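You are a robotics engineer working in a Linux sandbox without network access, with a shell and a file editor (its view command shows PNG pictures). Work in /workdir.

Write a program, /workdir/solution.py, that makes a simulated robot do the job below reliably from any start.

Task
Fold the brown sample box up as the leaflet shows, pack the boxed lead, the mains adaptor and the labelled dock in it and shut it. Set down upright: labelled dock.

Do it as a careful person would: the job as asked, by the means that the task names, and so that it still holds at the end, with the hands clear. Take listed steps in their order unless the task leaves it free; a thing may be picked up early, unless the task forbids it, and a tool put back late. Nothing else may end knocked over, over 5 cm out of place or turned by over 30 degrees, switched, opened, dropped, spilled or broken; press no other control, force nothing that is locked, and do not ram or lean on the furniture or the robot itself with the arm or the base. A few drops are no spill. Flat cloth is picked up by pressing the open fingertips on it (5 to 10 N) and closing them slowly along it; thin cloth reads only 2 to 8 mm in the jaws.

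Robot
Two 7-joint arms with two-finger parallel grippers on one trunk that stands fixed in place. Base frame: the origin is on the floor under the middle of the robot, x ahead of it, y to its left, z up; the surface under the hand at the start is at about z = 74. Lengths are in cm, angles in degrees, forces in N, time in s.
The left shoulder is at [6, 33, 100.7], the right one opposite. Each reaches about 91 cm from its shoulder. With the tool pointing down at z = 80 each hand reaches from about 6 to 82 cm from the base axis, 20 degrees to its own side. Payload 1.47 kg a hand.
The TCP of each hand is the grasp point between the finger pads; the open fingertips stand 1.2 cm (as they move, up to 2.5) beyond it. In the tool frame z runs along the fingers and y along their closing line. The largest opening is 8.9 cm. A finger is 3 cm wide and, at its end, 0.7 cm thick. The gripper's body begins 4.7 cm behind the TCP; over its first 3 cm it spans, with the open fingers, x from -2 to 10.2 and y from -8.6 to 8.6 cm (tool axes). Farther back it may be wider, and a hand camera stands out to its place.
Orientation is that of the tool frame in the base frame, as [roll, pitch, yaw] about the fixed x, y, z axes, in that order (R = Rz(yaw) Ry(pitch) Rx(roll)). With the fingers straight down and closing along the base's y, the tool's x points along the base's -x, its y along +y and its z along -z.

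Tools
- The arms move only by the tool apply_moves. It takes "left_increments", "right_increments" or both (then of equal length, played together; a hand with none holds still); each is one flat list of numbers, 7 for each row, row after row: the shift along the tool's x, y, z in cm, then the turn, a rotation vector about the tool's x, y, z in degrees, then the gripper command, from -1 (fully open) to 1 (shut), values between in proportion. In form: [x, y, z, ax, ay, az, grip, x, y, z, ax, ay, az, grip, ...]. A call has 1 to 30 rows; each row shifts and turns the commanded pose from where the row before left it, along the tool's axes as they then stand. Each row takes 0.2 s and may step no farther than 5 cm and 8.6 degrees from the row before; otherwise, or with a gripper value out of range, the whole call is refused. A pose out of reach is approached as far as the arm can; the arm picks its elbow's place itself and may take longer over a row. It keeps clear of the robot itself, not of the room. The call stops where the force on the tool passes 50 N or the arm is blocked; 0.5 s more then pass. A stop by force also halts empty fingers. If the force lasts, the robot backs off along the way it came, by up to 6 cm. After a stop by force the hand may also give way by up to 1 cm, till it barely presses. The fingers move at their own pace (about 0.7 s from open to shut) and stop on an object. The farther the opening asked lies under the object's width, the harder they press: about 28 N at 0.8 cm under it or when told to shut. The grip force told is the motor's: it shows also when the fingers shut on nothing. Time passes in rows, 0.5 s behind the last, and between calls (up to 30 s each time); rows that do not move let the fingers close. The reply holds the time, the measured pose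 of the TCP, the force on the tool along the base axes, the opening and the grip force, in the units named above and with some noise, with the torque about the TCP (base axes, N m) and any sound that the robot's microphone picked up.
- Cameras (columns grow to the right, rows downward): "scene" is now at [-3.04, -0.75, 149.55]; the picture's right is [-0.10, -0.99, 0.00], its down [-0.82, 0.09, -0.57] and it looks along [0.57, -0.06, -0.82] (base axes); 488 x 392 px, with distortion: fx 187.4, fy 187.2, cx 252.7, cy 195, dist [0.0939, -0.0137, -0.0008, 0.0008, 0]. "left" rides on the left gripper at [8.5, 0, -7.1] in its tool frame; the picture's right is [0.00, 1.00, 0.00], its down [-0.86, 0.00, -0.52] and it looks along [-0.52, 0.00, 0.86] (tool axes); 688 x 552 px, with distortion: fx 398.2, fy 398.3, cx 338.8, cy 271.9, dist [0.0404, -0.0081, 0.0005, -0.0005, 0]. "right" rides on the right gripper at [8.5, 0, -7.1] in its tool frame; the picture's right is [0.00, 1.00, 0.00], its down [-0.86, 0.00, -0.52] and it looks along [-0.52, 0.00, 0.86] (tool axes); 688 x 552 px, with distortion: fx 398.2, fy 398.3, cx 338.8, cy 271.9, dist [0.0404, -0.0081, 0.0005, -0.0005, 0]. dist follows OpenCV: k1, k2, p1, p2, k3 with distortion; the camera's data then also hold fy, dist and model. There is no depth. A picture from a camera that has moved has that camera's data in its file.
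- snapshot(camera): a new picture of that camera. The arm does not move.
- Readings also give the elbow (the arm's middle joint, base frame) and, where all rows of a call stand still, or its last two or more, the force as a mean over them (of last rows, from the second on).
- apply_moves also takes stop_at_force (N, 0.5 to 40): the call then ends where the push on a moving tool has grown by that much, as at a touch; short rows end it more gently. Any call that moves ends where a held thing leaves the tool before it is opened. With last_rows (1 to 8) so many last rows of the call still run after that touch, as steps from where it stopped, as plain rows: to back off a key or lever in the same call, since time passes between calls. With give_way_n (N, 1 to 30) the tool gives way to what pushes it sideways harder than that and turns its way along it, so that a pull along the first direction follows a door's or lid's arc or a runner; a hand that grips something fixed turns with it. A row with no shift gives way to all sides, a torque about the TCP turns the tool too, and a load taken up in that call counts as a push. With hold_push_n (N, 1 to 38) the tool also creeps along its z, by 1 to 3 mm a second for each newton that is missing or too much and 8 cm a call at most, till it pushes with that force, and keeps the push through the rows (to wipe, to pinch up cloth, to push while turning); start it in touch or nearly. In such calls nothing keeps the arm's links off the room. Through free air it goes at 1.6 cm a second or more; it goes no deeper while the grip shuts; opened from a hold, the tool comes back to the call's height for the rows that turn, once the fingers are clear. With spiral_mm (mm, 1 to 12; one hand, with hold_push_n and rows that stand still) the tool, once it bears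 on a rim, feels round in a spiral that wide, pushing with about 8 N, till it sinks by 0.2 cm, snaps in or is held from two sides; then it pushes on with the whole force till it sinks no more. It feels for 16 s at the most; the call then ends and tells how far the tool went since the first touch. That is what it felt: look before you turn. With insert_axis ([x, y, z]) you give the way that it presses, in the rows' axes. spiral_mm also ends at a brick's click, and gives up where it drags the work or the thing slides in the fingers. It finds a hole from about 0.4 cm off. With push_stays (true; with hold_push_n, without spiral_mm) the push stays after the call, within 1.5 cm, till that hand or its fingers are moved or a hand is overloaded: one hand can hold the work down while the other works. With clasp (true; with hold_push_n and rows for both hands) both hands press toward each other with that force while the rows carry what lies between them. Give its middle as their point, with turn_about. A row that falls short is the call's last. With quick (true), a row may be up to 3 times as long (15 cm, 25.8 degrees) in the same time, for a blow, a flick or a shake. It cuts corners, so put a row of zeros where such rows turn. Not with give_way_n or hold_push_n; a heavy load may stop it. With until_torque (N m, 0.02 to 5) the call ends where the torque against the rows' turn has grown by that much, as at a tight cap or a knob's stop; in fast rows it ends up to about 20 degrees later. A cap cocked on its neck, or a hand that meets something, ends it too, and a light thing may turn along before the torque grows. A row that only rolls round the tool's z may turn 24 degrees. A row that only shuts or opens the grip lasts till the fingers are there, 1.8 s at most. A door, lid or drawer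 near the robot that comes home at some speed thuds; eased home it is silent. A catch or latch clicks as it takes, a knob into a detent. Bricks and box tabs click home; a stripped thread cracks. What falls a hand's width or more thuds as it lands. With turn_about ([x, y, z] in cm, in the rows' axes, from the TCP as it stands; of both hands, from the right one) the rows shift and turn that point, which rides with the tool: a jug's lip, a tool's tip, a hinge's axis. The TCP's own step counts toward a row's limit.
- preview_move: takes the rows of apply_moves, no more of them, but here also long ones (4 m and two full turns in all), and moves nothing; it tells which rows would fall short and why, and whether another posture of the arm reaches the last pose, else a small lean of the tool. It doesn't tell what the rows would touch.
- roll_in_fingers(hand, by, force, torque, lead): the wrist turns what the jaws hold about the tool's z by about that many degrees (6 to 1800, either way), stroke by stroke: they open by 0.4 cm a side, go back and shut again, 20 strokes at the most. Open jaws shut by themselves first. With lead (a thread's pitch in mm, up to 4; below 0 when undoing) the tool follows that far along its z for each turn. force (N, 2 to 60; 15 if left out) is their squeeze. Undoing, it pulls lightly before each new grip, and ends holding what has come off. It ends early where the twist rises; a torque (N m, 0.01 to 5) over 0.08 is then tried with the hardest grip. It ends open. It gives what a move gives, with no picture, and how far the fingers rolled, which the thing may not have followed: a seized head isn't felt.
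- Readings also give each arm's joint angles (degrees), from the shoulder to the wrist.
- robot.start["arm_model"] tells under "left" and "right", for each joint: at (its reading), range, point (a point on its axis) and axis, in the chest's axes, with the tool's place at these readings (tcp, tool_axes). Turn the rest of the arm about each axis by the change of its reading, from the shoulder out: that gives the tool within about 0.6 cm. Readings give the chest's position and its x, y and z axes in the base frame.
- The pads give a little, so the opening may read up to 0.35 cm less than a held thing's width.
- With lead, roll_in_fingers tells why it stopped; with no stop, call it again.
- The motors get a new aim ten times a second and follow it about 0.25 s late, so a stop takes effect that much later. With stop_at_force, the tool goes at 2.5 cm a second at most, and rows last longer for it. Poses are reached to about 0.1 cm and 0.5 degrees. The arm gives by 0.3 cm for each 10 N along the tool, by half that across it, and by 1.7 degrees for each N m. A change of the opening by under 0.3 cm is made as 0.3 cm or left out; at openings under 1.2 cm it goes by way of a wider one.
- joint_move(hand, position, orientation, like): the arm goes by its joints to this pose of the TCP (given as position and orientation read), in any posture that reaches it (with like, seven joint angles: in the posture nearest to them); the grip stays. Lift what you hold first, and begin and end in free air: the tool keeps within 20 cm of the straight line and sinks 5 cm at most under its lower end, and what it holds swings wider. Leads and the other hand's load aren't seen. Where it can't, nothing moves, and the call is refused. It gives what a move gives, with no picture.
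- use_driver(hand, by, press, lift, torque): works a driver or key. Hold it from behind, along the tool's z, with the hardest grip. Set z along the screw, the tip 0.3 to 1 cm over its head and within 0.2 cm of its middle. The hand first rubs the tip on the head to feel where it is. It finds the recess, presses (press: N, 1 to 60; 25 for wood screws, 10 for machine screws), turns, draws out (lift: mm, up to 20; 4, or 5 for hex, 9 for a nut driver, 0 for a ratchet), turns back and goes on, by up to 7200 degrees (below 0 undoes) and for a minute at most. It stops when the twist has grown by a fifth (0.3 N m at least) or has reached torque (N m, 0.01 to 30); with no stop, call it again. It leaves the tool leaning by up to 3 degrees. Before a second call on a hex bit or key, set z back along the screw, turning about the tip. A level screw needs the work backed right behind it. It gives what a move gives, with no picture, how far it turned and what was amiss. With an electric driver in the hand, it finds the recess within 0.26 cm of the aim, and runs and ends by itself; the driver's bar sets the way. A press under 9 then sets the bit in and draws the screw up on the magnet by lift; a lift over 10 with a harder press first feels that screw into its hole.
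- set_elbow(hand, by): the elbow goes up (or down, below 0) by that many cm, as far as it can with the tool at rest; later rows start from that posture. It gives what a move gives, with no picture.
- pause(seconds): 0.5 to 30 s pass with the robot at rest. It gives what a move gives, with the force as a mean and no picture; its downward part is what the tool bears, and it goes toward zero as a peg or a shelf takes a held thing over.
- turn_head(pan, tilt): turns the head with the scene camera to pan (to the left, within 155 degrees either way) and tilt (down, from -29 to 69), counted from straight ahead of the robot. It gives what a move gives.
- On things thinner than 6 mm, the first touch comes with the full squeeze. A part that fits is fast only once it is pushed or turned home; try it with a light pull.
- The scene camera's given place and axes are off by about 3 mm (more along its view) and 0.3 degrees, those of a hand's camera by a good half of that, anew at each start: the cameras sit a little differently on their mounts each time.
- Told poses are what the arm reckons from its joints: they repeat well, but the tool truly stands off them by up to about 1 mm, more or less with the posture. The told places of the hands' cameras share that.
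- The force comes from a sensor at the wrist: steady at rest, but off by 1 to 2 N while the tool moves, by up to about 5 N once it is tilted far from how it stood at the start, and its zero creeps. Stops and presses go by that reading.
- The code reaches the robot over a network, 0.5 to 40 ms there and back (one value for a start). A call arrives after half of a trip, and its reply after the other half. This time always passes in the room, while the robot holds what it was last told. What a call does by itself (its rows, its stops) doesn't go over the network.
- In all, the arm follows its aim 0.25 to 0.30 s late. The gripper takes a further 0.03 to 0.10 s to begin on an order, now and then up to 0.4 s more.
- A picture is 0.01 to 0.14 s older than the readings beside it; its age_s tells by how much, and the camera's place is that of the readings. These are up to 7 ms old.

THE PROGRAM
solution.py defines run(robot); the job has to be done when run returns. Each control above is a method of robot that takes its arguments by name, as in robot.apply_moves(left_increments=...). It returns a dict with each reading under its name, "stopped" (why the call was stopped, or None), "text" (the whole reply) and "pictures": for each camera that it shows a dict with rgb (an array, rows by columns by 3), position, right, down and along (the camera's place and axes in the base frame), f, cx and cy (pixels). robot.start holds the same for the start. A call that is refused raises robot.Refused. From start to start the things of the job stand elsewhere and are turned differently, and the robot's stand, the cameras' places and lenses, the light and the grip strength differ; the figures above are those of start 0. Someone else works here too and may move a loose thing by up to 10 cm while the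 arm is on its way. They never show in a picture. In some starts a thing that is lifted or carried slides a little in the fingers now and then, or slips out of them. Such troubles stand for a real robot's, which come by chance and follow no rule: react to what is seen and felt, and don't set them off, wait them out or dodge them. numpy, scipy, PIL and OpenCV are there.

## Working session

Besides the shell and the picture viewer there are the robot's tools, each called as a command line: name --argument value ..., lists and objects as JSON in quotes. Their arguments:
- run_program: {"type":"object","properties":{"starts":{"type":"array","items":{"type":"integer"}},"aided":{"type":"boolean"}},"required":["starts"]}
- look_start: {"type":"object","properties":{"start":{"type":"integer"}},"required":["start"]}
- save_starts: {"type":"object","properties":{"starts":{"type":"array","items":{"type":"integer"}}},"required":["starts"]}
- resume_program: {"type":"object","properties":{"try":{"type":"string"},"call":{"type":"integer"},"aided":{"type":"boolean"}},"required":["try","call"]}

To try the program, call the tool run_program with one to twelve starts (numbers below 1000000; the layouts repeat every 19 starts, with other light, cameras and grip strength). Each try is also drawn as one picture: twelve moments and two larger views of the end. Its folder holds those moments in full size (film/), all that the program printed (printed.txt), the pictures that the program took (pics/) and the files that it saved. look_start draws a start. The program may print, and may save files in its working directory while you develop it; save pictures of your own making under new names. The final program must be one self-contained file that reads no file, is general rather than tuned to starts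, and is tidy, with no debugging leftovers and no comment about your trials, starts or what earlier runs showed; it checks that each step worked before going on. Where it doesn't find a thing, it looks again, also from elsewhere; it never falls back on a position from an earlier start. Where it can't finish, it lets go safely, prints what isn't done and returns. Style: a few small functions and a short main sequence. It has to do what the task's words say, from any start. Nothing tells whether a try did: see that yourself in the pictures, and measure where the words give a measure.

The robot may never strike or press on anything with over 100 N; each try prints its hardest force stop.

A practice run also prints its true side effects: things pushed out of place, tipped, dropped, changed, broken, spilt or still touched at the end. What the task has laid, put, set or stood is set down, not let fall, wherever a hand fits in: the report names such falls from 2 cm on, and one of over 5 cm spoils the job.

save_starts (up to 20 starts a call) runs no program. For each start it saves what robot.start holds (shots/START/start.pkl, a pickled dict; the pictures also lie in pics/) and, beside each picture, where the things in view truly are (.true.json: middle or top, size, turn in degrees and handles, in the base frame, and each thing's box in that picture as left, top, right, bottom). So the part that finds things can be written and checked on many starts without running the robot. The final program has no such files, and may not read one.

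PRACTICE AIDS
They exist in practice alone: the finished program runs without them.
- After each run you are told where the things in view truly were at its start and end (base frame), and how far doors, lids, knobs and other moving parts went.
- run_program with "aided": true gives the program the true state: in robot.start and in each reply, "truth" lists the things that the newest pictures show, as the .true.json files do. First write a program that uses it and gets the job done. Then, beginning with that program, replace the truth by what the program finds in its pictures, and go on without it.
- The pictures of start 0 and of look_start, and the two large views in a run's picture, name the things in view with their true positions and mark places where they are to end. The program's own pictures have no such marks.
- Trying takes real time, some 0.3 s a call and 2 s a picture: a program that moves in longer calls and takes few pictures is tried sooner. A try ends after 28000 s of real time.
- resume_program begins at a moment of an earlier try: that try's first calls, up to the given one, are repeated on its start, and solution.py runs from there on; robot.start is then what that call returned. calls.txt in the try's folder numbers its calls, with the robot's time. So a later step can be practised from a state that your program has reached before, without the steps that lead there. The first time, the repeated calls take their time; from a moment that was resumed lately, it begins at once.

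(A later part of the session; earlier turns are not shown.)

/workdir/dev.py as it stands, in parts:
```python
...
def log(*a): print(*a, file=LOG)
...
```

run_program --starts '[0,5,10,11,6]' --aided true

```text
start 0: the program ran to its end; ended at 1069 s after 488 calls; force stops 0; side effects: none; picture: runs/043_start0/film.png
truly, at the start (base frame, cm): brown sample box middle [54.1, 20.8, 74.1], turned 145.0 degrees; boxed lead middle [50.1, -39.2, 75.4], turned 157.0 degrees; brown sample box inside top [54.0, 20.7, 74.3], turned 145.0 degrees; mains adaptor middle [53.5, -31.8, 75.7], turned 152.0 degrees; labelled dock middle [57.1, -24.1, 76.8], turned 159.0 degrees; brown sample box back wall middle [47.3, 11.2, 74.1], turned to -0.0 degrees (shut 90.0, open 0.0); brown sample box lid middle [40.8, 1.9, 74.1], turned to 0.0 degrees (shut 90.0, open 0.0); brown sample box right back ear middle [35.9, 19.9, 74.1], turned to 0.0 degrees (shut 90.0, open 0.0); brown sample box right lid wing middle [29.8, 9.2, 74.1], turned to 0.0 degrees (shut 90.0, open 0.0); brown sample box right side middle [42.4, 29.1, 74.1], turned to 0.0 degrees (shut 90.0, open 0.0); brown sample box left back ear middle [59.3, 3.4, 74.1], turned to 0.0 degrees (shut 90.0, open 0.0); yellow tray middle [53.5, -31.8, 74.6], turned 155.0 degrees; brown sample box lid flap middle [34.5, -6.9, 74.1], turned to -0.0 degrees (shut 90.0, open 0.0); brown sample box left lid wing middle [51.3, -6.0, 74.1], turned to 0.0 degrees (shut 90.0, open 0.0); brown sample box left side middle [65.8, 12.6, 74.1], turned to 0.0 degrees (shut 90.0, open 0.0); brown sample box front wall middle [60.9, 30.5, 74.1], turned to -0.0 degrees (shut 90.0, open 0.0)
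truly, at the end (base frame, cm): brown sample box middle [43.1, 21.0, 74.1], turned 179.0 degrees; boxed lead middle [46.3, 20.5, 75.3], turned -90.0 degrees; brown sample box inside top [43.1, 20.9, 74.3], turned 179.0 degrees; mains adaptor middle [38.3, 24.3, 75.6], turned 91.0 degrees; labelled dock middle [57.1, -24.1, 76.8], turned 159.0 degrees; yellow tray middle [53.5, -31.8, 74.6], turned 155.0 degrees; brown sample box lid flap middle [42.6, -8.2, 86.7], turned to 57.9 degrees (shut 90.0, open 0.0); brown sample box wall top middle [43.3, 29.4, 80.5], turned to 79.7 degrees (shut 90.0, open 0.0); brown sample box left lid wing middle [53.3, -0.1, 82.9], turned to 92.3 degrees (shut 90.0, open 0.0); brown sample box front wall middle [43.3, 29.7, 77.3], turned to 89.6 degrees (shut 90.0, open 0.0); brown sample box inner wall middle [43.3, 29.0, 77.5], turned to 99.6 degrees (shut 90.0, open 0.0); brown sample box lid middle [42.7, -0.6, 80.5], turned to -1.2 degrees (shut 90.0, open 0.0); polishing cloth middle [84.4, -42.8, 76.2], its own corners [[84.2, -40.5, 74.3], [74.8, -43.6, 74.1], [86.6, -39.5, 79.1], [95.9, -44.1, 74.1]], 19% lying open; brown sample box right lid wing middle [32.1, 0.3, 82.9], turned to 90.8 degrees (shut 90.0, open 0.0); brown sample box right side middle [31.9, 21.2, 77.3], turned to 89.0 degrees (shut 90.0, open 0.0)
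truly, parts that move: brown sample box back wall turns from 90 (shut) to 0 (open) degrees: -0 at the start, -1.1 to 78.3 on the way, 26.8 at the end; brown sample box lid turns from 90 (shut) to 0 (open) degrees: 0 at the start, -1.3 to 1.5 on the way, -1.2 at the end; brown sample box right back ear turns from 90 (shut) to 0 (open) degrees: 0 at the start, -48.9 to 143.4 on the way, 83.4 at the end; brown sample box right lid wing turns from 90 (shut) to 0 (open) degrees: 0 at the start, 0 to 154.4 on the way, 90.8 at the end; brown sample box right side turns from 90 (shut) to 0 (open) degrees: 0 at the start, 0 to 152.3 on the way, 89 at the end; brown sample box left back ear turns from 90 (shut) to 0 (open) degrees: 0 at the start, -27.9 to 142.4 on the way, 83 at the end; brown sample box lid flap turns from 90 (shut) to 0 (open) degrees: -0 at the start, -0 to 101.7 on the way, 57.9 at the end; brown sample box left lid wing turns from 90 (shut) to 0 (open) degrees: 0 at the start, 0 to 157 on the way, 92.3 at the end
Not yet: the inner wall catches on the ears
Packing the boxed lead
Packing the mains adaptor
Not yet: it does not stay as it should
Packing the labelled dock
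Not yet: stopped in row 14 (right hand): the arm was blocked (forearm on something outside); the commanded pose is now the measured one
^^^^^^^^
  File "solution.py", line 540, in insist
    print("Not yet:", trouble)
    ~~~~~^^^^^^^^^^^^^^^^^^^^^
  File "solution.py", line 1121, in print
    if len(FAILS) >= MAXFAIL: raise RuntimeError("too many")
                              ^^^^^^^^^^^^^^^^^^^^^^^^^^^^^^
RuntimeError: too many

t=1068 calls=488 (42.5,21.2,89.9) err(-0.6,0.2,0.9) tilt 0/0 fr=89/90 to=90/80 in=90/100 ba=27/27 fl=59/58 s+=90/89 w+=92/91 e++=86/90 e-+=86/83 s-=86/89 w-=94/92 e+-=86/90 e--=85/83

start 5: the program ran to its end; ended at 875 s after 408 calls; force stops 0; side effects: none; picture: runs/043_start5/film.png
truly, at the start (base frame, cm): brown sample box middle [42.7, 27.3, 74.1], turned 170.0 degrees; boxed lead middle [48.0, -22.5, 75.4], turned -30.0 degrees; brown sample box inside top [42.7, 27.1, 74.3], turned 170.0 degrees; mains adaptor middle [43.7, -29.5, 75.7], turned -35.0 degrees; labelled dock middle [39.2, -36.8, 76.8], turned -28.0 degrees; brown sample box back wall middle [40.8, 15.6, 74.1], turned to -0.0 degrees (shut 90.0, open 0.0); brown sample box left back ear middle [55.0, 13.8, 74.1], turned to 0.0 degrees (shut 90.0, open 0.0); brown sample box left side middle [56.8, 24.9, 74.1], turned to 0.0 degrees (shut 90.0, open 0.0); yellow tray middle [43.7, -29.5, 74.6], turned -32.0 degrees; brown sample box lid middle [38.9, 4.5, 74.1], turned to 0.0 degrees (shut 90.0, open 0.0); brown sample box front wall middle [44.7, 38.9, 74.1], turned to -0.0 degrees (shut 90.0, open 0.0); brown sample box right back ear middle [26.8, 18.5, 74.1], turned to 0.0 degrees (shut 90.0, open 0.0); brown sample box left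 lid wing middle [51.8, 1.9, 74.1], turned to 0.0 degrees (shut 90.0, open 0.0); brown sample box left front ear middle [58.7, 36.0, 74.1], turned to -0.0 degrees (shut 90.0, open 0.0); brown sample box right side middle [28.6, 29.6, 74.1], turned to 0.0 degrees (shut 90.0, open 0.0); brown sample box wall top middle [45.3, 42.4, 74.1], turned to -0.0 degrees (shut 90.0, open 0.0)
truly, at the end (base frame, cm): brown sample box middle [43.2, 20.8, 74.1], turned 180.0 degrees; boxed lead middle [48.0, -22.5, 75.4], turned -30.0 degrees; brown sample box inside top [43.2, 20.6, 74.3], turned 180.0 degrees; mains adaptor middle [43.7, -29.5, 75.7], turned -35.0 degrees; labelled dock middle [39.2, -36.8, 76.8], turned -28.0 degrees; yellow tray middle [43.7, -29.5, 74.6], turned -32.0 degrees; brown sample box lid flap middle [43.0, -11.5, 79.4], turned to 57.0 degrees (shut 90.0, open 0.0); polishing cloth middle [74.4, -37.8, 76.2], its own corners [[74.2, -35.4, 74.3], [64.8, -38.6, 74.1], [76.6, -34.5, 79.1], [85.9, -39.0, 74.1]], 19% lying open; brown sample box wall top middle [43.3, 29.1, 80.5], turned to 89.7 degrees (shut 90.0, open 0.0); brown sample box left lid wing middle [53.7, -2.4, 78.4], turned to 91.6 degrees (shut 90.0, open 0.0); brown sample box front wall middle [43.3, 29.5, 77.3], turned to 89.6 degrees (shut 90.0, open 0.0); brown sample box inner wall middle [43.3, 28.8, 77.4], turned to 89.6 degrees (shut 90.0, open 0.0); grey t-shirt middle [72.7, 61.7, 78.4], its own corners (two of the hem, then the upper outer ends) [[73.5, 52.3, 74.3], [70.9, 62.7, 74.2], [85.2, 53.6, 75.2], [66.8, 54.9, 74.1]], the middle of its top edge [75.9, 72.6, 74.4], 12% lying open; brown sample box lid middle [43.1, -2.2, 76.0], turned to -0.9 degrees (shut 90.0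, open 0.0); brown sample box right lid wing middle [32.4, -2.2, 78.4], turned to 90.8 degrees (shut 90.0, open 0.0)
truly, parts that move: brown sample box back wall turns from 90 (shut) to 0 (open) degrees: -0 at the start, -6.3 to 77 on the way, 7.7 at the end; brown sample box left back ear turns from 90 (shut) to 0 (open) degrees: 0 at the start, -35.9 to 143.3 on the way, 83.7 at the end; brown sample box left side turns from 90 (shut) to 0 (open) degrees: 0 at the start, 0 to 149.1 on the way, 89.5 at the end; brown sample box lid turns from 90 (shut) to 0 (open) degrees: 0 at the start, -1.5 to 4.5 on the way, -0.9 at the end; brown sample box front wall turns from 90 (shut) to 0 (open) degrees: -0 at the start, -0 to 90.4 on the way, 89.6 at the end; brown sample box right back ear turns from 90 (shut) to 0 (open) degrees: 0 at the start, -84.7 to 0 on the way, -48 at the end; brown sample box left lid wing turns from 90 (shut) to 0 (open) degrees: 0 at the start, 0 to 155.8 on the way, 91.6 at the end; brown sample box left front ear turns from 90 (shut) to 0 (open) degrees: -0 at the start, -36 to 143 on the way, 89.6 at the end
Not yet: the inner wall catches on the ears
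Packing the boxed lead
Not yet: it is not to be seen
Not yet: stopped in row 7 (right hand): the arm was blocked (forearm on something outside); the commanded pose is now the measured one
^^^^^^^^
  File "solution.py", line 540, in insist
    print("Not yet:", trouble)
    ~~~~~^^^^^^^^^^^^^^^^^^^^^
  File "solution.py", line 1121, in print
    if len(FAILS) >= MAXFAIL: raise RuntimeError("too many")
                              ^^^^^^^^^^^^^^^^^^^^^^^^^^^^^^
RuntimeError: too many

t=873 calls=408 (43.2,20.8,89.8) err(0.0,0.0,-0.2) tilt 0/0 fr=88/90 to=90/90 in=90/90 ba=6/8 fl=56/57 s+=90/90 w+=91/91 e++=86/90 e-+=83/-48 s-=90/90 w-=91/92 e+-=86/90 e--=87/84

start 10: the program ran to its end; ended at 1173 s after 525 calls; force stops 0; side effects: adaptor was dropped, not set down; mains adaptor was let fall 11 cm into its place; picture: runs/043_start10/film.png
truly, at the start (base frame, cm): brown sample box middle [57.1, 26.3, 74.1], turned -20.0 degrees; boxed lead middle [58.2, -38.2, 75.4], turned -167.0 degrees; brown sample box inside top [57.1, 26.5, 74.3], turned -20.0 degrees; mains adaptor middle [56.7, -30.2, 75.7], turned -172.0 degrees; labelled dock middle [55.0, -21.8, 76.8], turned -165.0 degrees; yellow tray middle [56.7, -30.2, 74.6], turned -169.0 degrees; brown sample box left front ear middle [39.7, 20.8, 74.1], turned to -0.0 degrees (shut 90.0, open 0.0); brown sample box front wall middle [52.9, 15.2, 74.1], turned to -0.0 degrees (shut 90.0, open 0.0); brown sample box wall top middle [51.7, 12.0, 74.1], turned to 0.0 degrees (shut 90.0, open 0.0); brown sample box inner wall middle [50.5, 8.8, 74.1], turned to 0.0 degrees (shut 90.0, open 0.0); brown sample box left side middle [43.6, 31.3, 74.1], turned to 0.0 degrees (shut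 90.0, open 0.0); brown sample box right front ear middle [66.5, 10.8, 74.1], turned to -0.0 degrees (shut 90.0, open 0.0); brown sample box left back ear middle [47.6, 41.9, 74.1], turned to 0.0 degrees (shut 90.0, open 0.0); brown sample box back wall middle [61.2, 37.4, 74.1], turned to -0.0 degrees (shut 90.0, open 0.0); brown sample box right side middle [70.5, 21.3, 74.1], turned to 0.0 degrees (shut 90.0, open 0.0)
truly, at the end (base frame, cm): brown sample box middle [46.9, 1.6, 74.1], turned 1.0 degrees; boxed lead middle [50.6, 1.8, 75.3], turned -89.0 degrees; brown sample box inside top [46.9, 1.8, 74.3], turned 1.0 degrees; mains adaptor middle [57.0, -29.7, 75.7], turned -176.0 degrees; labelled dock middle [55.0, -21.8, 76.8], turned -165.0 degrees; yellow tray middle [56.7, -30.2, 74.6], turned -169.0 degrees; brown sample box lid flap middle [46.3, 30.9, 86.7], turned to 57.4 degrees (shut 90.0, open 0.0); brown sample box wall top middle [47.1, -6.7, 80.5], turned to 86.6 degrees (shut 90.0, open 0.0); brown sample box front wall middle [47.1, -7.1, 77.3], turned to 89.6 degrees (shut 90.0, open 0.0); brown sample box inner wall middle [47.1, -6.4, 77.4], turned to 92.7 degrees (shut 90.0, open 0.0); brown sample box left lid wing middle [35.8, 22.3, 82.9], turned to 90.7 degrees (shut 90.0, open 0.0); brown sample box lid middle [46.4, 23.3, 80.5], turned to -1.2 degrees (shut 90.0, open 0.0); brown sample box right side middle [58.1, 1.8, 77.3], turned to 89.4 degrees (shut 90.0, open 0.0); brown sample box right lid wing middle [57.1, 22.8, 82.9], turned to 91.7 degrees (shut 90.0, open 0.0); brown sample box left side middle [35.7, 1.4, 77.3], turned to 89.4 degrees (shut 90.0, open 0.0)
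truly, parts that move: brown sample box left front ear turns from 90 (shut) to 0 (open) degrees: -0 at the start, -50 to 143.5 on the way, 89.6 at the end; brown sample box front wall turns from 90 (shut) to 0 (open) degrees: -0 at the start, -0.5 to 90.6 on the way, 89.6 at the end; brown sample box wall top turns from 90 (shut) to 0 (open) degrees: 0 at the start, -0.1 to 95.2 on the way, 86.6 at the end; brown sample box inner wall turns from 90 (shut) to 0 (open) degrees: 0 at the start, 0 to 110 on the way, 92.7 at the end; brown sample box left side turns from 90 (shut) to 0 (open) degrees: 0 at the start, 0 to 152.6 on the way, 89.4 at the end; brown sample box right front ear turns from 90 (shut) to 0 (open) degrees: -0 at the start, -27.9 to 141.7 on the way, 89.6 at the end; brown sample box left back ear turns from 90 (shut) to 0 (open) degrees: 0 at the start, -50 to 145.2 on the way, 84.6 at the end; brown sample box back wall turns from 90 (shut) to 0 (open) degrees: -0 at the start, -1.3 to 78.1 on the way, 26.8 at the end
Not yet: it does not stay as it should
Not yet: the inner wall catches on the ears
Packing the boxed lead
Packing the mains adaptor
Not yet: stopped in row 9 (right hand): the held thing left the tool; the commanded pose is now the measured one
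^^^^^^^^
  File "solution.py", line 540, in insist
    print("Not yet:", trouble)
    ~~~~~^^^^^^^^^^^^^^^^^^^^^
  File "solution.py", line 1121, in print
    if len(FAILS) >= MAXFAIL: raise RuntimeError("too many")
                              ^^^^^^^^^^^^^^^^^^^^^^^^^^^^^^
RuntimeError: too many

t=1171 calls=525 (46.9,1.7,-89.1) err(-0.0,0.1,-0.1) tilt 0/0 fr=88/90 to=89/87 in=90/93 ba=26/27 fl=57/57 s+=90/89 w+=93/92 e++=85/90 e-+=85/84 s-=90/89 w-=92/91 e+-=85/90 e--=85/85

start 11: the program ran to its end; ended at 1125 s after 506 calls; force stops 1, the hardest at 64 N; side effects: none; picture: runs/043_start11/film.png
truly, at the start (base frame, cm): brown sample box middle [59.5, 28.0, 74.1], turned 142.0 degrees; boxed lead middle [65.7, -38.3, 75.4], turned -175.0 degrees; brown sample box inside top [59.4, 27.9, 74.3], turned 142.0 degrees; mains adaptor middle [65.3, -30.1, 75.7], turned 180.0 degrees; labelled dock middle [64.9, -21.6, 76.8], turned -173.0 degrees; brown sample box right lid wing middle [34.8, 17.4, 74.1], turned to 0.0 degrees (shut 90.0, open 0.0); brown sample box lid flap middle [38.8, 1.1, 74.1], turned to -0.0 degrees (shut 90.0, open 0.0); brown sample box lid middle [45.4, 9.7, 74.1], turned to -0.0 degrees (shut 90.0, open 0.0); brown sample box left lid wing middle [55.6, 1.4, 74.1], turned to 0.0 degrees (shut 90.0, open 0.0); brown sample box right back ear middle [41.3, 27.8, 74.1], turned to 0.0 degrees (shut 90.0, open 0.0); brown sample box back wall middle [52.3, 18.7, 74.1], turned to -0.0 degrees (shut 90.0, open 0.0); yellow tray middle [65.3, -30.1, 74.6], turned -177.0 degrees; brown sample box right side middle [48.2, 36.8, 74.1], turned to 0.0 degrees (shut 90.0, open 0.0); brown sample box left back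 ear middle [64.0, 10.4, 74.1], turned to 0.0 degrees (shut 90.0, open 0.0)
truly, at the end (base frame, cm): brown sample box middle [47.9, 16.8, 74.1], turned 180.0 degrees; boxed lead middle [52.1, 17.1, 75.3], turned -90.0 degrees; brown sample box inside top [47.9, 16.7, 74.3], turned 180.0 degrees; mains adaptor middle [44.2, 20.9, 75.6], turned -90.0 degrees; labelled dock middle [64.9, -21.6, 76.8], turned -173.0 degrees; brown sample box lid flap middle [47.8, -12.7, 86.5], turned to 56.3 degrees (shut 90.0, open 0.0); yellow tray middle [65.3, -30.1, 74.6], turned -177.0 degrees; brown sample box left lid wing middle [58.4, -4.2, 82.7], turned to 91.3 degrees (shut 90.0, open 0.0); brown sample box lid middle [47.8, -4.9, 80.4], turned to -1.3 degrees (shut 90.0, open 0.0); brown sample box right lid wing middle [37.1, -4.2, 82.7], turned to 89.8 degrees (shut 90.0, open 0.0); brown sample box wall top middle [47.9, 25.2, 80.5], turned to 84.1 degrees (shut 90.0, open 0.0); brown sample box front wall middle [47.9, 25.5, 77.3], turned to 89.6 degrees (shut 90.0, open 0.0); brown sample box inner wall middle [47.9, 24.8, 77.4], turned to 95.2 degrees (shut 90.0, open 0.0)
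truly, parts that move: brown sample box right lid wing turns from 90 (shut) to 0 (open) degrees: 0 at the start, 0 to 152.8 on the way, 89.8 at the end; brown sample box lid flap turns from 90 (shut) to 0 (open) degrees: -0 at the start, -0 to 99.2 on the way, 56.3 at the end; brown sample box lid turns from 90 (shut) to 0 (open) degrees: -0 at the start, -2 to 4.5 on the way, -1.3 at the end; brown sample box left lid wing turns from 90 (shut) to 0 (open) degrees: 0 at the start, 0 to 156.2 on the way, 91.3 at the end; brown sample box right back ear turns from 90 (shut) to 0 (open) degrees: 0 at the start, -36 to 144.9 on the way, 84.3 at the end; brown sample box back wall turns from 90 (shut) to 0 (open) degrees: -0 at the start, -6.1 to 78.5 on the way, 26.2 at the end; brown sample box right side turns from 90 (shut) to 0 (open) degrees: 0 at the start, 0 to 149 on the way, 89.2 at the end; brown sample box left back ear turns from 90 (shut) to 0 (open) degrees: 0 at the start, -32.2 to 141.6 on the way, 82.6 at the end
Not yet: the inner wall catches on the ears
Packing the boxed lead
Packing the mains adaptor
Not yet: it does not stay as it should
Not yet: stopped in row 12 (right hand): the force on the tool passed its limit at 64 N (the readings are from after the stop); the commanded pose is now the measured one
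^^^^^^^^
  File "solution.py", line 540, in insist
    print("Not yet:", trouble)
    ~~~~~^^^^^^^^^^^^^^^^^^^^^
  File "solution.py", line 1121, in print
    if len(FAILS) >= MAXFAIL: raise RuntimeError("too many")
                              ^^^^^^^^^^^^^^^^^^^^^^^^^^^^^^
RuntimeError: too many

t=1123 calls=506 (48.4,17.0,90.2) err(0.5,0.2,0.2) tilt 0/0 fr=90/90 to=90/84 in=90/95 ba=23/26 fl=56/56 s+=90/89 w+=90/90 e++=86/90 e-+=87/84 s-=93/89 w-=93/91 e+-=87/90 e--=86/83

start 6: the program ran to its end; ended at 43 s after 23 calls; force stops 0; side effects: none; picture: runs/043_start6/film.png
truly, at the start (base frame, cm): brown sample box middle [48.8, 29.3, 74.2], turned -31.0 degrees; boxed lead middle [55.9, -33.7, 75.4], turned -156.0 degrees; brown sample box inside top [48.9, 29.4, 74.3], turned -31.0 degrees; mains adaptor middle [52.8, -26.1, 75.7], turned -161.0 degrees; labelled dock middle [49.5, -18.2, 76.8], turned -154.0 degrees; yellow tray middle [52.8, -26.1, 74.6], turned -158.0 degrees; brown sample box front wall middle [42.7, 19.2, 74.2], turned to 0.0 degrees (shut 90.0, open 0.0); brown sample box wall top middle [40.8, 16.2, 74.2], turned to -0.0 degrees (shut 90.0, open 0.0); brown sample box inner wall middle [39.1, 13.3, 74.2], turned to -0.0 degrees (shut 90.0, open 0.0); brown sample box left front ear middle [30.8, 27.1, 74.2], turned to 0.0 degrees (shut 90.0, open 0.0); brown sample box right front ear middle [55.2, 12.2, 74.2], turned to 0.0 degrees (shut 90.0, open 0.0); brown sample box left side middle [36.6, 36.7, 74.2], turned to 0.0 degrees (shut 90.0, open 0.0); brown sample box right side middle [61.0, 21.8, 74.2], turned to -0.0 degrees (shut 90.0, open 0.0); brown sample box back wall middle [55.0, 39.4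, 74.2], turned to 0.6 degrees (shut 90.0, open 0.0); polishing cloth middle [74.4, -37.8, 76.2], its own corners [[74.2, -35.4, 74.3], [64.8, -38.6, 74.1], [76.6, -34.5, 79.1], [85.9, -39.0, 74.1]], 19% lying open; brown sample box left back ear middle [42.5, 46.3, 74.2], turned to 0.0 degrees (shut 90.0, open 0.0)
truly, at the end (base frame, cm): brown sample box middle [46.9, 20.6, 74.1], turned -29.0 degrees; boxed lead middle [55.9, -33.7, 75.4], turned -156.0 degrees; brown sample box inside top [47.0, 20.8, 74.3], turned -29.0 degrees; mains adaptor middle [52.8, -26.1, 75.7], turned -161.0 degrees; labelled dock middle [49.5, -18.2, 76.8], turned -154.0 degrees; brown sample box lid flap middle [63.4, 50.3, 74.6], turned to -1.1 degrees (shut 90.0, open 0.0); grey t-shirt middle [70.7, 57.4, 78.0], its own corners (two of the hem, then the upper outer ends) [[70.7, 44.8, 74.2], [70.1, 58.6, 74.2], [86.7, 55.4, 75.3], [64.2, 47.2, 74.1]], the middle of its top edge [72.0, 70.9, 74.3], 14% lying open; brown sample box lid middle [58.2, 40.8, 74.4], turned to 0.7 degrees (shut 90.0, open 0.0); yellow tray middle [52.8, -26.1, 74.6], turned -158.0 degrees; brown sample box right lid wing middle [69.8, 34.8, 74.4], turned to -0.0 degrees (shut 90.0, open 0.0); brown sample box left lid wing middle [46.9, 47.6, 74.4], turned to -0.0 degrees (shut 90.0, open 0.0); brown sample box back wall middle [52.7, 31.0, 74.2], turned to 0.7 degrees (shut 90.0, open 0.0); polishing cloth middle [74.4, -37.8, 76.2], its own corners [[74.2, -35.4, 74.3], [64.8, -38.6, 74.1], [76.6, -34.5, 79.1], [85.9, -39.0, 74.1]], 19% lying open; brown sample box right back ear middle [64.9, 23.5, 74.2], turned to 0.0 degrees (shut 90.0, open 0.0); brown sample box left back ear middle [39.9,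 37.4, 74.2], turned to 0.0 degrees (shut 90.0, open 0.0); brown sample box right side middle [59.4, 13.7, 74.2], turned to 0.0 degrees (shut 90.0, open 0.0)
truly, parts that move: brown sample box front wall turns from 90 (shut) to 0 (open) degrees: 0 at the start, 0 to 0 on the way, -0 at the end; brown sample box wall top turns from 90 (shut) to 0 (open) degrees: -0 at the start, -0 to -0 on the way, 0 at the end; brown sample box inner wall turns from 90 (shut) to 0 (open) degrees: -0 at the start, -0 to -0 on the way, -0 at the end; brown sample box left front ear turns from 90 (shut) to 0 (open) degrees: 0 at the start, 0 to 0 on the way, 0 at the end; brown sample box right front ear turns from 90 (shut) to 0 (open) degrees: 0 at the start, 0 to 0 on the way, 0 at the end; brown sample box left side turns from 90 (shut) to 0 (open) degrees: 0 at the start, 0 to 0 on the way, 0 at the end; brown sample box right side turns from 90 (shut) to 0 (open) degrees: -0 at the start, -0 to -0 on the way, 0 at the end; brown sample box back wall turns from 90 (shut) to 0 (open) degrees: 0.6 at the start, 0.6 to 0.8 on the way, 0.7 at the end
DONE
t=42 calls=23 (46.8,20.5,-119.3) err(-0.1,-0.1,-0.3) tilt 0/0
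```

```bash
cd /workdir && cat > lg.sh <<'E'
#!/bin/bash
# lg.sh run from to
awk -v a=$2 -v b=$3 '{n=$1+0; if ($1 ~ /^[0-9]+$/) cur=n; if (cur>=a && cur<=b) print}' runs/$1*/log.txt | sed -e 's/  */ /g; s/\[ /[/g; s/ \]/]/g; s/apply //' | cut -c1-${4:-230}
E
chmod +x lg.sh; for s in 0 5 10 11; do echo "--- $s"; grep -n "STEP\|##" runs/043_start$s/log.txt | cut -d: -f2- | cut -c1-70 | tr '\n' ';'; echo; done; grep -h "roll_inner\|seat_wall" runs/043_start0/log.txt | sed -e 's/  */ /g' | cut -c1-220
```

```text
--- 0
== CP 0 STEP find_box;== CP 49 STEP fold_sides;== CP 123 STEP fold_ears;== CP 195 STEP fold_front;##  Not yet: the inner wall catches on the ears;== CP 270 STEP fold_back;== CP 288 STEP bend_lid;== CP 406 STEP pack;##  Packing the boxed lead;##  Packing the mains adaptor;##  Not yet: it does not stay as it should;##  Packing the labelled dock;##  Not yet: stopped in row 14 (right hand): the arm was blocked (fore;##  ^^^^^^^^;    checkpoint(job, "STEP " + step.__name__); step(job);##  t=1068 calls=488 (42.5,21.2,89.9) err(-0.6,0.2,0.9) tilt 0/0 fr=89;
--- 5
== CP 0 STEP find_box;== CP 34 STEP fold_sides;== CP 92 STEP fold_ears;== CP 162 STEP fold_front;##  Not yet: the inner wall catches on the ears;== CP 236 STEP fold_back;== CP 254 STEP bend_lid;== CP 368 STEP pack;##  Packing the boxed lead;##  Not yet: it is not to be seen;##  Not yet: stopped in row 7 (right hand): the arm was blocked (forea;##  ^^^^^^^^;    checkpoint(job, "STEP " + step.__name__); step(job);##  t=873 calls=408 (43.2,20.8,89.8) err(0.0,0.0,-0.2) tilt 0/0 fr=88/;
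--- 10
== CP 0 STEP find_box;== CP 49 STEP fold_sides;##  Not yet: it does not stay as it should;== CP 154 STEP fold_ears;== CP 241 STEP fold_front;##  Not yet: the inner wall catches on the ears;== CP 337 STEP fold_back;== CP 358 STEP bend_lid;== CP 475 STEP pack;##  Packing the boxed lead;##  Packing the mains adaptor;##  Not yet: stopped in row 9 (right hand): the held thing left the to;##  ^^^^^^^^;    checkpoint(job, "STEP " + step.__name__); step(job);##  t=1171 calls=525 (46.9,1.7,-89.1) err(-0.0,0.1,-0.1) tilt 0/0 fr=8;
--- 11
== CP 0 STEP find_box;== CP 50 STEP fold_sides;== CP 137 STEP fold_ears;== CP 222 STEP fold_front;##  Not yet: the inner wall catches on the ears;== CP 311 STEP fold_back;== CP 329 STEP bend_lid;== CP 445 STEP pack;##  Packing the boxed lead;##  Packing the mains adaptor;##  Not yet: it does not stay as it should;##  Not yet: stopped in row 12 (right hand): the force on the tool pas;##  ^^^^^^^^;    checkpoint(job, "STEP " + step.__name__); step(job);##  t=1123 calls=506 (48.4,17.0,90.2) err(0.5,0.2,0.2) tilt 0/0 fr=90/;
226 511s apply travel<roll_inner_wall<roll l[53. 40.4 88.4] F[-0.5 0.4 0.7] w8.8/0 q[-29 15 9 115 29 65 -36] e[ 17.3 38.4 127.7] 
227 513s apply roll_inner_wall<roll<fold_front l[53. 35.9 80.6] F[-0.4 0.1 1.4] w8.8/0 
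228 517s apply roll_inner_wall<roll<fold_front l[53. 34.3 82.3] F[0.7 5.8 0.6] w6.8/26 {fr=74 to=26 in=64 e++=87 s-=85 e+-=87} 
229 522s apply roll_inner_wall<roll<fold_front l[53.1 33.4 81.2] F[1.6 1.9 0.7] w6.2/26 {fr=77 to=24 in=88 s-=86 e+-=91} STOP stopped in row 19 (left hand): the force on the tool changed by as much as was asked; the comm
245 555s apply travel<roll_inner_wall<roll l[53. 40.7 88.4] F[-0.8 -0.2 0.7] w8.8/0 q[-33 16 12 114 27 65 -35] e[ 17.3 39. 127.6] 
246 556s apply roll_inner_wall<roll<fold_front l[53.1 36.2 80.6] F[-0.5 0.1 0.9] w8.8/0 
247 561s apply roll_inner_wall<roll<fold_front l[53.1 34.2 82.4] F[-0.9 0.8 1.6] w5.8/0 {fr=84 to=36 in=49 s+=84 e++=89 s-=84 e+-=89} 
248 568s apply roll_inner_wall<roll<fold_front l[53.1 34.3 79.2] F[ 1.8 -0.9 -0.2] w1.9/3 {fr=89 to=59 in=106 s+=87 s-=87} STOP stopped in row 29 (left hand): the held thing left the tool; the commanded pose is now the m
249 569s apply roll_inner_wall<roll<fold_front l[53.1 34.4 79.1] F[-1.7 -3.8 2. ] w1.9/2 {in=108} 
250 572s apply roll_inner_wall<roll<fold_front l[53.8 34.5 78.7] F[-1.9 -3.1 2.1] w1.9/2 {to=58 in=112} 
251 573s apply roll_inner_wall<roll<fold_front l[53.9 34.8 78.6] F[-1.5 -3.9 2.9] w1.0/2 {fr=90 to=60 in=120 e++=90 e+-=90 box[ 53.4 26.6 74.1 -180. 0. ]} 
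252 575s apply roll_inner_wall<roll<fold_front l[54. 34.8 77.8] F[-1. -4.2 3.7] w1.0/1 
253 576s apply roll_inner_wall<roll<fold_front l[54. 34.8 77.8] F[-3.5 -4.9 9.2] w1.0/2 
254 578s apply roll_inner_wall<roll<fold_front l[54. 34.8 77.7] F[-4. -4.7 14.4] w1.0/2 {to=61 in=118} 
255 579s apply roll_inner_wall<roll<fold_front l[54. 34.8 77.7] F[-5.6 -4.7 18.4] w1.0/2 {to=64 in=116} 
256 580s apply roll_inner_wall<roll<fold_front l[54. 34.8 77.5] F[-7.2 -4.8 22.3] w1.0/1 {to=79 in=101 s+=89 s-=89} 
257 582s apply roll_inner_wall<roll<fold_front l[54. 34.8 77.5] F[-9.7 -5. 28.2] w1.0/6 {to=82 in=99} !! heard: click, click
258 583s apply roll_inner_wall<roll<fold_front l[53.8 34.9 77.7] F[ 3.3 -4.9 -8.2] w1.0/17 {ba=0} 
259 586s apply roll_inner_wall<roll<fold_front l[54. 35.1 78.3] F[-0.1 -0.5 1.1] w3.4/0 {to=80} 
266 598s joint park<pin<seat_wall_top r[ 54. -31. 102.] F[ 0.1 -0.2 -0.1] w0.0/23 q[ 3 0 -1 108 0 72 2] e[ 11.5 -32.8 129.9] 
268 606s apply press<pin<seat_wall_top l[53.1 34.9 83.7] F[-0.4 -0.1 0.6] w0.0/22 
269 610s apply press<pin<seat_wall_top l[53.2 34.8 83. ] F[-12.7 0.8 31.2] w0.0/22 {to=86 in=94} 
270 611s apply rise<seat_wall_top<fold_front l[53.1 34.9 90.5] F[-0.4 0. 0.2] w0.0/23 
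```

```bash
cd /workdir && ./lg.sh 043_start0 216 225 200; echo; ./lg.sh 043_start0 230 244 200 | grep -v "travel\|park\|rise"; for s in 5 10 11; do echo "--- $s"; grep -h "roll_inner\|press<pin<seat_wall" runs/043_start$s/log.txt | grep -v travel| sed -e 's/  */ /g; s/apply roll_inner_wall<roll<fold_front//' | cut -c1-170; done
```

```text
216 481s rise<travel<sweep l[53.4 46.4 92.] F[-0.2 0.5 0.4] w0.0/21 
217 483s travel<sweep<raise_wall l[52.9 49.4 77.5] F[0.1 0.5 0.8] w0.0/21 q[-31 23 11 122 -7 36 -14] e[20.5 40.4 125.6] 
218 489s sweep<raise_wall<fold_front l[52.9 38.2 87.6] F[-0.1 1.7 1.1] w0.0/20 {fr=71 to=12 in=8 s+=85 e++=87 s-=83 e+-=86} 
219 496s raise_wall<fold_front l[52.9 29.9 83.8] F[-1.7 1.9 5.4] w0.0/21 {fr=91 to=67 in=15 e++=99 s-=85 e+-=99} 
220 499s raise_wall<fold_front l[53. 30.7 80.4] F[-1. -1.9 9.] w0.0/21 {fr=90 to=56 in=79 e++=92 s-=86 e+-=92} 
221 502s raise_wall<fold_front l[52.9 40.3 89.5] F[-0.3 0.3 1.1] w0.0/21 {fr=51 to=32 in=39 e++=84 e+-=84 box[53. 26.2 74.1 -180. 0.]} 
222 503s rise<travel<above l[52.9 40.3 92.] F[-0.4 0.3 0.4] w0.0/20 
223 507s travel<above<look l[52.9 40.2 100.5] F[-0.3 0.7 0.7] w0.0/21 q[-21 0 12 111 0 69 81] e[11. 33.7 130.] 
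224 507s snaps left view<dev_view<above 
225 507s snaps scene view<dev_view<look 
 FIT 240cm 0.1s (53.0,26.4,90.0) err(-0.0,0.2,0.0) tilt 0/0 fr=52/51 to=25/32 in=49/39 s+=86/86 e++=83/84 e-+=84/84 s-=86/86 e+-=82/84 e--=83/84
== CP 225 fold_front

237 536s turn_ survey<fold_front 
238 536s snaps scene view<dev_view<survey 
 FIT 137cm 0.1s (52.9,26.4,90.3) err(-0.1,0.2,0.3) tilt 0/0 fr=51/50 to=37/32 in=70/45 s+=86/85 e++=83/84 e-+=84/84 s-=87/86 e+-=82/84 e--=83/84
## Not yet: the inner wall catches on the ears
240 544s press<pin<hold r[52.9 22.7 77.8] F[0.5 -0.5 -1.4] w0.0/23 
241 546s press<pin<hold r[53.2 22.9 77.2] F[-4.5 -6.1 15.7] w0.0/22 
243 550s snaps left view<dev_view<above 
244 550s snaps scene view<dev_view<look 
 FIT 262cm 0.1s (53.2,26.6,90.1) err(-0.1,0.2,0.1) tilt 0/0 fr=52/50 to=26/32 in=53/45 s+=85/85 e++=83/84 e-+=84/84 s-=86/86 e+-=82/84 e--=83/84
--- 5
193 432s  l[44.8 35.9 80.5] F[ 0.9 -0.3 -0.3] w8.8/0 
194 437s  l[44.8 34. 82.3] F[ 2.5 4.8 -0.3] w7.2/26 {fr=76 to=60 in=21 e++=89 s-=86 e+-=88} 
195 443s  l[44.9 33.4 79.5] F[2.9 1.4 0.3] w5.5/25 {fr=83 to=11 in=115 s-=90 e+-=89 box[ 44.7 26.6 74.1 179. 0. ]} STOP stopped in row 29 (left hand): the force on the to
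212 478s  l[44.9 36.3 80.5] F[ 0.8 -0.4 -1.1] w8.8/0 
213 482s  l[44.9 34.4 82.4] F[1.7 1.2 0. ] w5.9/1 {fr=86 e++=89 s-=86 e+-=89} 
214 489s  l[45. 34.7 79.2] F[ 0.3 -0.4 3.4] w1.9/2 {fr=89 to=63 in=102 s-=88} 
215 491s  l[45.6 34.9 78.8] F[-1.4 1.5 -1.2] w1.8/3 {to=72 in=98} 
216 493s  l[45.6 35.1 78.8] F[-4. -0.8 5.9] w1.4/10 {to=71 in=104} 
217 495s  l[45.8 35.1 78.2] F[-2.7 -1.5 11.9] w1.4/10 
218 496s  l[45.9 35.1 77.9] F[-1.7 -1.7 10.6] w1.3/8 {in=106} 
219 497s  l[45.9 35.1 77.7] F[-1.4 -1.6 12.2] w1.3/9 {to=70} 
220 499s  l[45.9 35.1 77.7] F[-4. -2.1 20.8] w1.3/8 
221 500s  l[45.9 35.1 77.6] F[-5.5 -2. 27.8] w1.3/8 
222 502s  l[45.9 35.2 77.6] F[-5.9 -1.6 34.4] w1.1/24 {in=110} 
223 503s  l[46. 35.2 77.5] F[-7.4 -1. 39.9] w1.0/21 {to=81 in=99 s-=89} !! heard: click, click
224 504s  l[45.6 35.5 78.1] F[ 3.6 1.2 -4.7] w1.0/17 {ba=2 box[ 44.8 27. 74.5 -180. 2. ]} 
225 507s  l[45.7 35.2 78.3] F[ 0.3 -0.7 -0.2] w3.4/0 {ba=0 box[ 44.8 27. 74.1 -180. 0. ]} 
234 528s apply press<pin<seat_wall_top l[44.8 34.9 83.8] F[ 0.3 -0.5 0.1] w0.0/22 
235 531s apply press<pin<seat_wall_top l[45. 34.9 83. ] F[-13. -1. 30.8] w0.0/23 {to=94 in=85} 
--- 10
288 663s  r[55.4 11.9 80.5] F[ 0.1 -0.9 0.1] w8.8/0 
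289 668s  r[55.4 13.8 82.5] F[-1. -5. 1.4] w7.1/23 {fr=77 to=55 in=26 s+=85 e++=88 e+-=89} 
290 675s  r[55.5 14.7 80.5] F[ 4.3 12.6 9.8] w6.3/25 {fr=79 to=47 in=71 s+=88} 
307 711s  r[55.5 12.7 80.8] F[ 0. -0.6 0.6] w8.8/0 
308 715s  r[55.4 14.6 82.6] F[ 0.7 -2.3 0.7] w5.8/1 {fr=87 s+=85 e++=89 s-=89 e+-=89} 
309 722s  r[55.5 14.3 79.8] F[-0.6 -2.1 6.9] w2.0/4 {fr=89 to=62 in=100 s+=87} 
310 725s  r[56.2 14.3 79. ] F[ 0. -0.5 1.8] w1.8/4 {to=79 in=90 s+=88} 
311 727s  r[56.2 14.1 79. ] F[0.7 1.2 3. ] w1.6/14 {to=74 in=98} 
312 729s  r[56.2 14.1 79. ] F[-4.4 -3.6 14.4] w1.6/13 
313 730s  r[56.2 14.1 79. ] F[-6.4 -5.3 18.1] w1.6/13 
314 732s  r[56.3 14.1 78.8] F[-6.1 -5.6 19. ] w1.6/14 
315 734s  r[56.4 14. 78.3] F[-3.7 -5.7 17.4] w1.2/13 {to=70 in=107} 
316 735s  r[56.4 14. 77.7] F[-1.7 -4.1 13.7] w1.2/5 
317 737s  r[56.4 14. 77.7] F[-2.6 -5.6 15.6] w1.2/5 
318 738s  r[56.4 14. 77.6] F[-4.4 -7.6 20.1] w1.2/5 
319 740s  r[56.4 14. 77.6] F[-5.9 -9.4 24.6] w1.2/13 
320 741s  r[56.4 14. 77.6] F[ -7.8 -11.1 29. ] w1.2/13 
321 742s  r[56.4 14. 77.6] F[ -8.9 -12.3 31.9] w1.2/12 
322 744s  r[56.5 14. 77.6] F[-10.1 -13.5 34.8] w1.1/12 
323 745s  r[56.5 14. 77.6] F[-11.3 -14.8 37.8] w1.1/12 
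324 746s  r[56.5 14. 77.6] F[-12.6 -15.8 40.6] w1.1/28 
325 748s  r[56.2 13.7 77.8] F[ 5.7 3.9 -9.6] w0.9/20 {in=110} 
326 751s  r[56.2 13.9 78.5] F[ 0. -0.1 0.1] w3.5/0 {to=71 in=108} 
335 771s apply press<pin<seat_wall_top r[55.5 14.2 83.8] F[ 0.3 -0.3 0.2] w0.0/22 
336 775s apply press<pin<seat_wall_top r[55.7 14.6 82.8] F[-8.8 -7.6 27.4] w0.0/23 {fr=90 to=92 in=88} !! heard: click, click
--- 11
268 610s  l[55.4 35.3 80.5] F[ 0.8 -0.1 0.2] w8.8/0 
269 615s  l[55.4 33.6 82.3] F[ 1.2 5. -0. ] w7.0/25 {fr=75 in=47 s+=86 e++=88 s-=86 e+-=88} 
270 620s  l[55.5 32.8 80.6] F[ 0.5 0.7 -0.1] w6.1/23 {fr=78 to=27 in=89 s+=88 s-=88} STOP stopped in row 23 (left hand): the force on the tool changed by as much as was a
287 653s  l[55.8 35.4 80.3] F[ 0.5 -0.3 -0.5] w8.8/0 
288 657s  l[55.8 33.4 82.3] F[1.6 0.8 0.9] w5.9/1 {fr=87 s+=86 e++=89 s-=86 e+-=89} 
289 664s  l[55.9 33.8 79.3] F[-0.5 -0.5 5.5] w1.9/3 {fr=89 to=62 in=103 s+=87 s-=87 box[ 55.8 26. 74.1 -180. 0. ]} 
290 666s  l[56.5 33.8 78.7] F[-1.8 -0.8 0.5] w1.9/2 {to=67 in=102 box[ 55.8 26. 74.1 180. 0. ]} 
291 668s  l[56.5 34.3 78.6] F[-2.5 -0.3 3. ] w1.0/3 {to=68 in=111} 
292 670s  l[56.7 34.3 78.1] F[ 1.5 -0.6 -0.6] w1.0/2 {s+=88 s-=88} STOP stopped in row 5 (left hand): the held thing left the tool; the commanded pose is now the measured
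293 671s  l[56.6 34.3 78. ] F[3.3 1.4 3. ] w1.0/3 
294 673s  l[56.5 34.3 77.8] F[2. 1.5 4.4] w1.0/3 
295 674s  l[56.5 34.3 77.7] F[-0.6 1.3 9.9] w1.0/2 {box[ 55.9 26. 74.1 -180. 0. ]} 
296 675s  l[56.5 34.3 77.7] F[-3. 1.2 15.3] w1.0/2 {to=71 in=108} 
297 677s  l[56.5 34.2 77.6] F[-4.5 1. 19.2] w1.0/3 {to=75 in=105} 
298 678s  l[56.5 34.3 77.5] F[-6.2 1. 23.6] w1.0/3 {to=80 in=100} !! heard: click, click
299 679s  l[56.3 34.4 77.7] F[ 6. 0.5 -9.2] w1.0/26 
300 682s  l[56.4 34.1 78.3] F[ 0.4 -0.4 -0.1] w3.5/0 
309 702s apply press<pin<seat_wall_top l[55.6 34. 83.8] F[ 0.4 -0.2 -0.3] w0.0/20 
310 706s apply press<pin<seat_wall_top l[55.9 33.9 83. ] F[-10.9 -1. 29.5] w0.0/22 {to=90 in=89} 
```

```bash
cd /workdir && for r in 042_start8 042_start5 043_start5 043_start10 043_start11; do echo "-- $r"; grep -h "raise_wall<fold_front\|roll_inner_wall<roll<" runs/$r/log.txt | grep -v "prise\|travel"| sed -e 's/  */ /g; s/apply //; s/<fold_front//' | cut -c1-150 | head -6; grep -A3 "sweep<raise_wall" runs/$r/log.txt >/dev/null; grep "FIT.*fr=5" runs/$r/log.txt | cut -c1-110; done
```

```text
-- 042_start8
196 438s sweep<raise_wall l[43.7 37.5 87.7] F[-0.6 1.7 -0.2] w0.0/23 
197 444s raise_wall l[43.8 29.3 84. ] F[-2.9 4.3 7.1] w0.0/23 
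198 447s raise_wall l[43.9 29.4 83.1] F[-3. 0.8 6.8] w0.0/23 STOP stopped in row 10 (left hand): the force on the tool passed its limit at 54 N (the r
214 484s sweep<raise_wall l[44.1 37.8 87.5] F[0.1 0.2 0.1] w0.0/22 
215 491s raise_wall l[44.1 29.6 83.4] F[0.1 0.3 0.2] w0.0/23 
216 494s raise_wall l[44.1 30.6 79.8] F[0.1 0.2 0.2] w0.0/24 
   FIT 110cm 0.1s (43.8,25.5,89.9) err(-0.1,-0.1,-0.1) tilt 0/0 fr=51/51 to=37/23 in=70/37 s+=81/81 e++=83/83 
   FIT 224cm 0.1s (44.0,25.9,89.9) err(-0.0,0.1,-0.1) tilt 0/0 fr=51/51 to=23/23 in=52/37 s+=82/81 e++=83/83 e
   FIT 238cm 0.1s (44.1,26.0,90.0) err(-0.0,0.1,-0.0) tilt 0/0 fr=52/51 to=20/23 in=47/37 s+=82/81 e++=83/83 e
   FIT 266cm 0.2s (44.3,26.4,89.8) err(-0.1,0.0,-0.2) tilt 0/0 fr=51/51 to=26/23 in=53/54 s+=87/87 e++=83/85 e
-- 042_start5
194 424s sweep<raise_wall l[46. 38.2 87.7] F[-0.3 1.1 -0.1] w0.0/22 
195 431s raise_wall l[45.6 30.1 83.9] F[-2.4 3.2 7.4] w0.0/22 
196 434s raise_wall l[45.9 30.3 82.8] F[-3. -0.1 6.9] w0.0/23 STOP stopped in row 11 (left hand): the force on the tool passed its limit at 54 N (the 
212 472s sweep<raise_wall l[46.1 38.6 87.7] F[ 0.3 -0.4 0.1] w0.0/23 
213 478s raise_wall l[45.7 30.3 83.6] F[ 0.2 -0.6 -0.1] w0.0/22 
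214 482s raise_wall l[45.8 31.3 80. ] F[ 0.4 -0.5 0.1] w0.0/22 
   FIT 143cm 0.1s (45.5,26.3,87.5) err(-0.1,0.0,0.5) tilt 0/0 fr=51/51 to=37/23 in=70/43 s+=83/82 e++=83/84 e-
   FIT 238cm 0.1s (45.6,26.5,87.3) err(-0.1,0.1,0.3) tilt 0/0 fr=51/51 to=30/23 in=55/43 s+=83/82 e++=83/83 e-
   FIT 231cm 0.1s (45.8,26.6,87.4) err(-0.0,0.0,0.4) tilt 0/0 fr=51/51 to=37/23 in=70/43 s+=83/82 e++=83/83 e-
   FIT 118cm 0.1s (46.0,27.0,88.0) err(-0.1,0.1,0.0) tilt 0/0 fr=51/51 to=37/23 in=70/55 s+=83/88 e++=83/86 e-
   FIT 121cm 0.1s (45.1,25.8,88.9) err(-0.0,0.1,-0.1) tilt 0/0 fr=52/46 to=37/23 in=70/54 s+=83/88 e++=83/85 e
-- 043_start5
184 408s sweep<raise_wall l[44.8 38.2 87.7] F[0.3 1. 0.3] w0.0/23 {fr=74 to=8 in=8 s+=88 e++=88 s-=86 e+-=88} 
185 414s raise_wall l[44.7 29.9 83.8] F[-0.3 1.5 3.5] w0.0/23 {fr=90 to=70 in=14 e++=90 s-=87 e+-=95} 
186 418s raise_wall l[44.8 30.8 80.2] F[-0.1 -2. 5.8] w0.0/23 {to=98 in=34 s+=90 s-=90 e+-=92} 
187 422s raise_wall l[44.8 40.2 89.4] F[ 0.3 -0.3 0.2] w0.0/22 {fr=51 to=51 in=14 e++=87 s-=88 e+-=85} 
193 432s roll_inner_wall<roll l[44.8 35.9 80.5] F[ 0.9 -0.3 -0.3] w8.8/0 
194 437s roll_inner_wall<roll l[44.8 34. 82.3] F[ 2.5 4.8 -0.3] w7.2/26 {fr=76 to=60 in=21 e++=89 s-=86 e+-=88} 
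   FIT 200cm 0.1s (44.7,26.3,89.1) err(-0.0,0.0,0.1) tilt 0/0 fr=51/51 to=36/51 in=70/14 s+=90/90 e++=83/87 e-
   FIT 201cm 0.1s (44.8,26.7,89.0) err(0.0,0.0,0.0) tilt 0/0 fr=51/51 to=29/33 in=63/58 s+=90/90 e++=83/87 e-+
-- 043_start10
279 640s sweep<raise_wall r[55. 9.3 87.6] F[ 0.6 -1.9 0.5] w0.0/22 {fr=73 to=8 in=8 s+=84 e++=87 s-=87 e+-=88} 
280 646s raise_wall r[55. 17.6 83.9] F[ 1.1 -1.8 3.4] w0.0/22 {fr=91 to=68 in=13 s+=86 e++=97 e+-=96} 
281 649s raise_wall r[55. 16.8 80.4] F[1.1 0.7 4.7] w0.0/22 {fr=89 to=95 in=38 s+=90 e++=91 s-=90 e+-=91} 
282 652s raise_wall r[55. 7.2 89.5] F[ 0.3 -0.2 0.2] w0.0/22 {fr=50 to=48 in=18 s+=87 e++=84 e+-=87} 
288 663s roll_inner_wall<roll r[55.4 11.9 80.5] F[ 0.1 -0.9 0.1] w8.8/0 
289 668s roll_inner_wall<roll r[55.4 13.8 82.5] F[-1. -5. 1.4] w7.1/23 {fr=77 to=55 in=26 s+=85 e++=88 e+-=89} 
   FIT 245cm 0.1s (55.3,21.6,-89.7) err(-0.1,0.1,0.3) tilt 0/0 fr=50/50 to=22/48 in=48/18 s+=87/87 e++=82/84 e
   FIT 165cm 0.1s (55.4,22.2,-89.5) err(0.0,0.1,0.5) tilt 0/0 fr=50/51 to=37/45 in=70/46 s+=88/86 e++=82/84 e-
   FIT 261cm 0.1s (55.4,22.2,-89.5) err(-0.1,0.1,0.5) tilt 0/0 fr=51/51 to=33/45 in=57/46 s+=87/86 e++=82/84 e
-- 043_start11
259 587s sweep<raise_wall l[55.4 37.5 87.6] F[ 0.4 1.4 -0.1] w0.0/22 {fr=73 to=12 in=7 s+=86 e++=87 e+-=87} 
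260 593s raise_wall l[55.4 29.3 83.8] F[1.2 2.4 3.5] w0.0/23 {fr=91 to=68 in=14 e++=96 e+-=96} 
261 596s raise_wall l[55.4 30. 80.3] F[ 0.9 -1.4 5.3] w0.0/23 {to=74 in=60 s+=88 e++=92 s-=88 e+-=92} 
262 600s raise_wall l[55.4 39.7 89.3] F[ 0.7 -0.3 -0.3] w0.0/23 {fr=50 to=39 in=29 e++=85 e+-=85} 
268 610s roll_inner_wall<roll l[55.4 35.3 80.5] F[ 0.8 -0.1 0.2] w8.8/0 
269 615s roll_inner_wall<roll l[55.4 33.6 82.3] F[ 1.2 5. -0. ] w7.0/25 {fr=75 in=47 s+=86 e++=88 s-=86 e+-=88} 
   FIT 166cm 0.1s (55.4,25.7,89.9) err(-0.1,0.0,-0.1) tilt 0/0 fr=52/50 to=37/39 in=70/29 s+=86/88 e++=83/85 e
   FIT 130cm 0.1s (55.9,25.5,89.8) err(0.4,-0.2,-0.2) tilt 0/0 fr=51/51 to=31/39 in=55/44 s+=86/88 e++=83/85 e
   FIT 188cm 0.1s (55.6,25.8,90.0) err(-0.1,-0.1,-0.0) tilt 0/0 fr=51/50 to=30/39 in=54/44 s+=86/88 e++=83/85 
```

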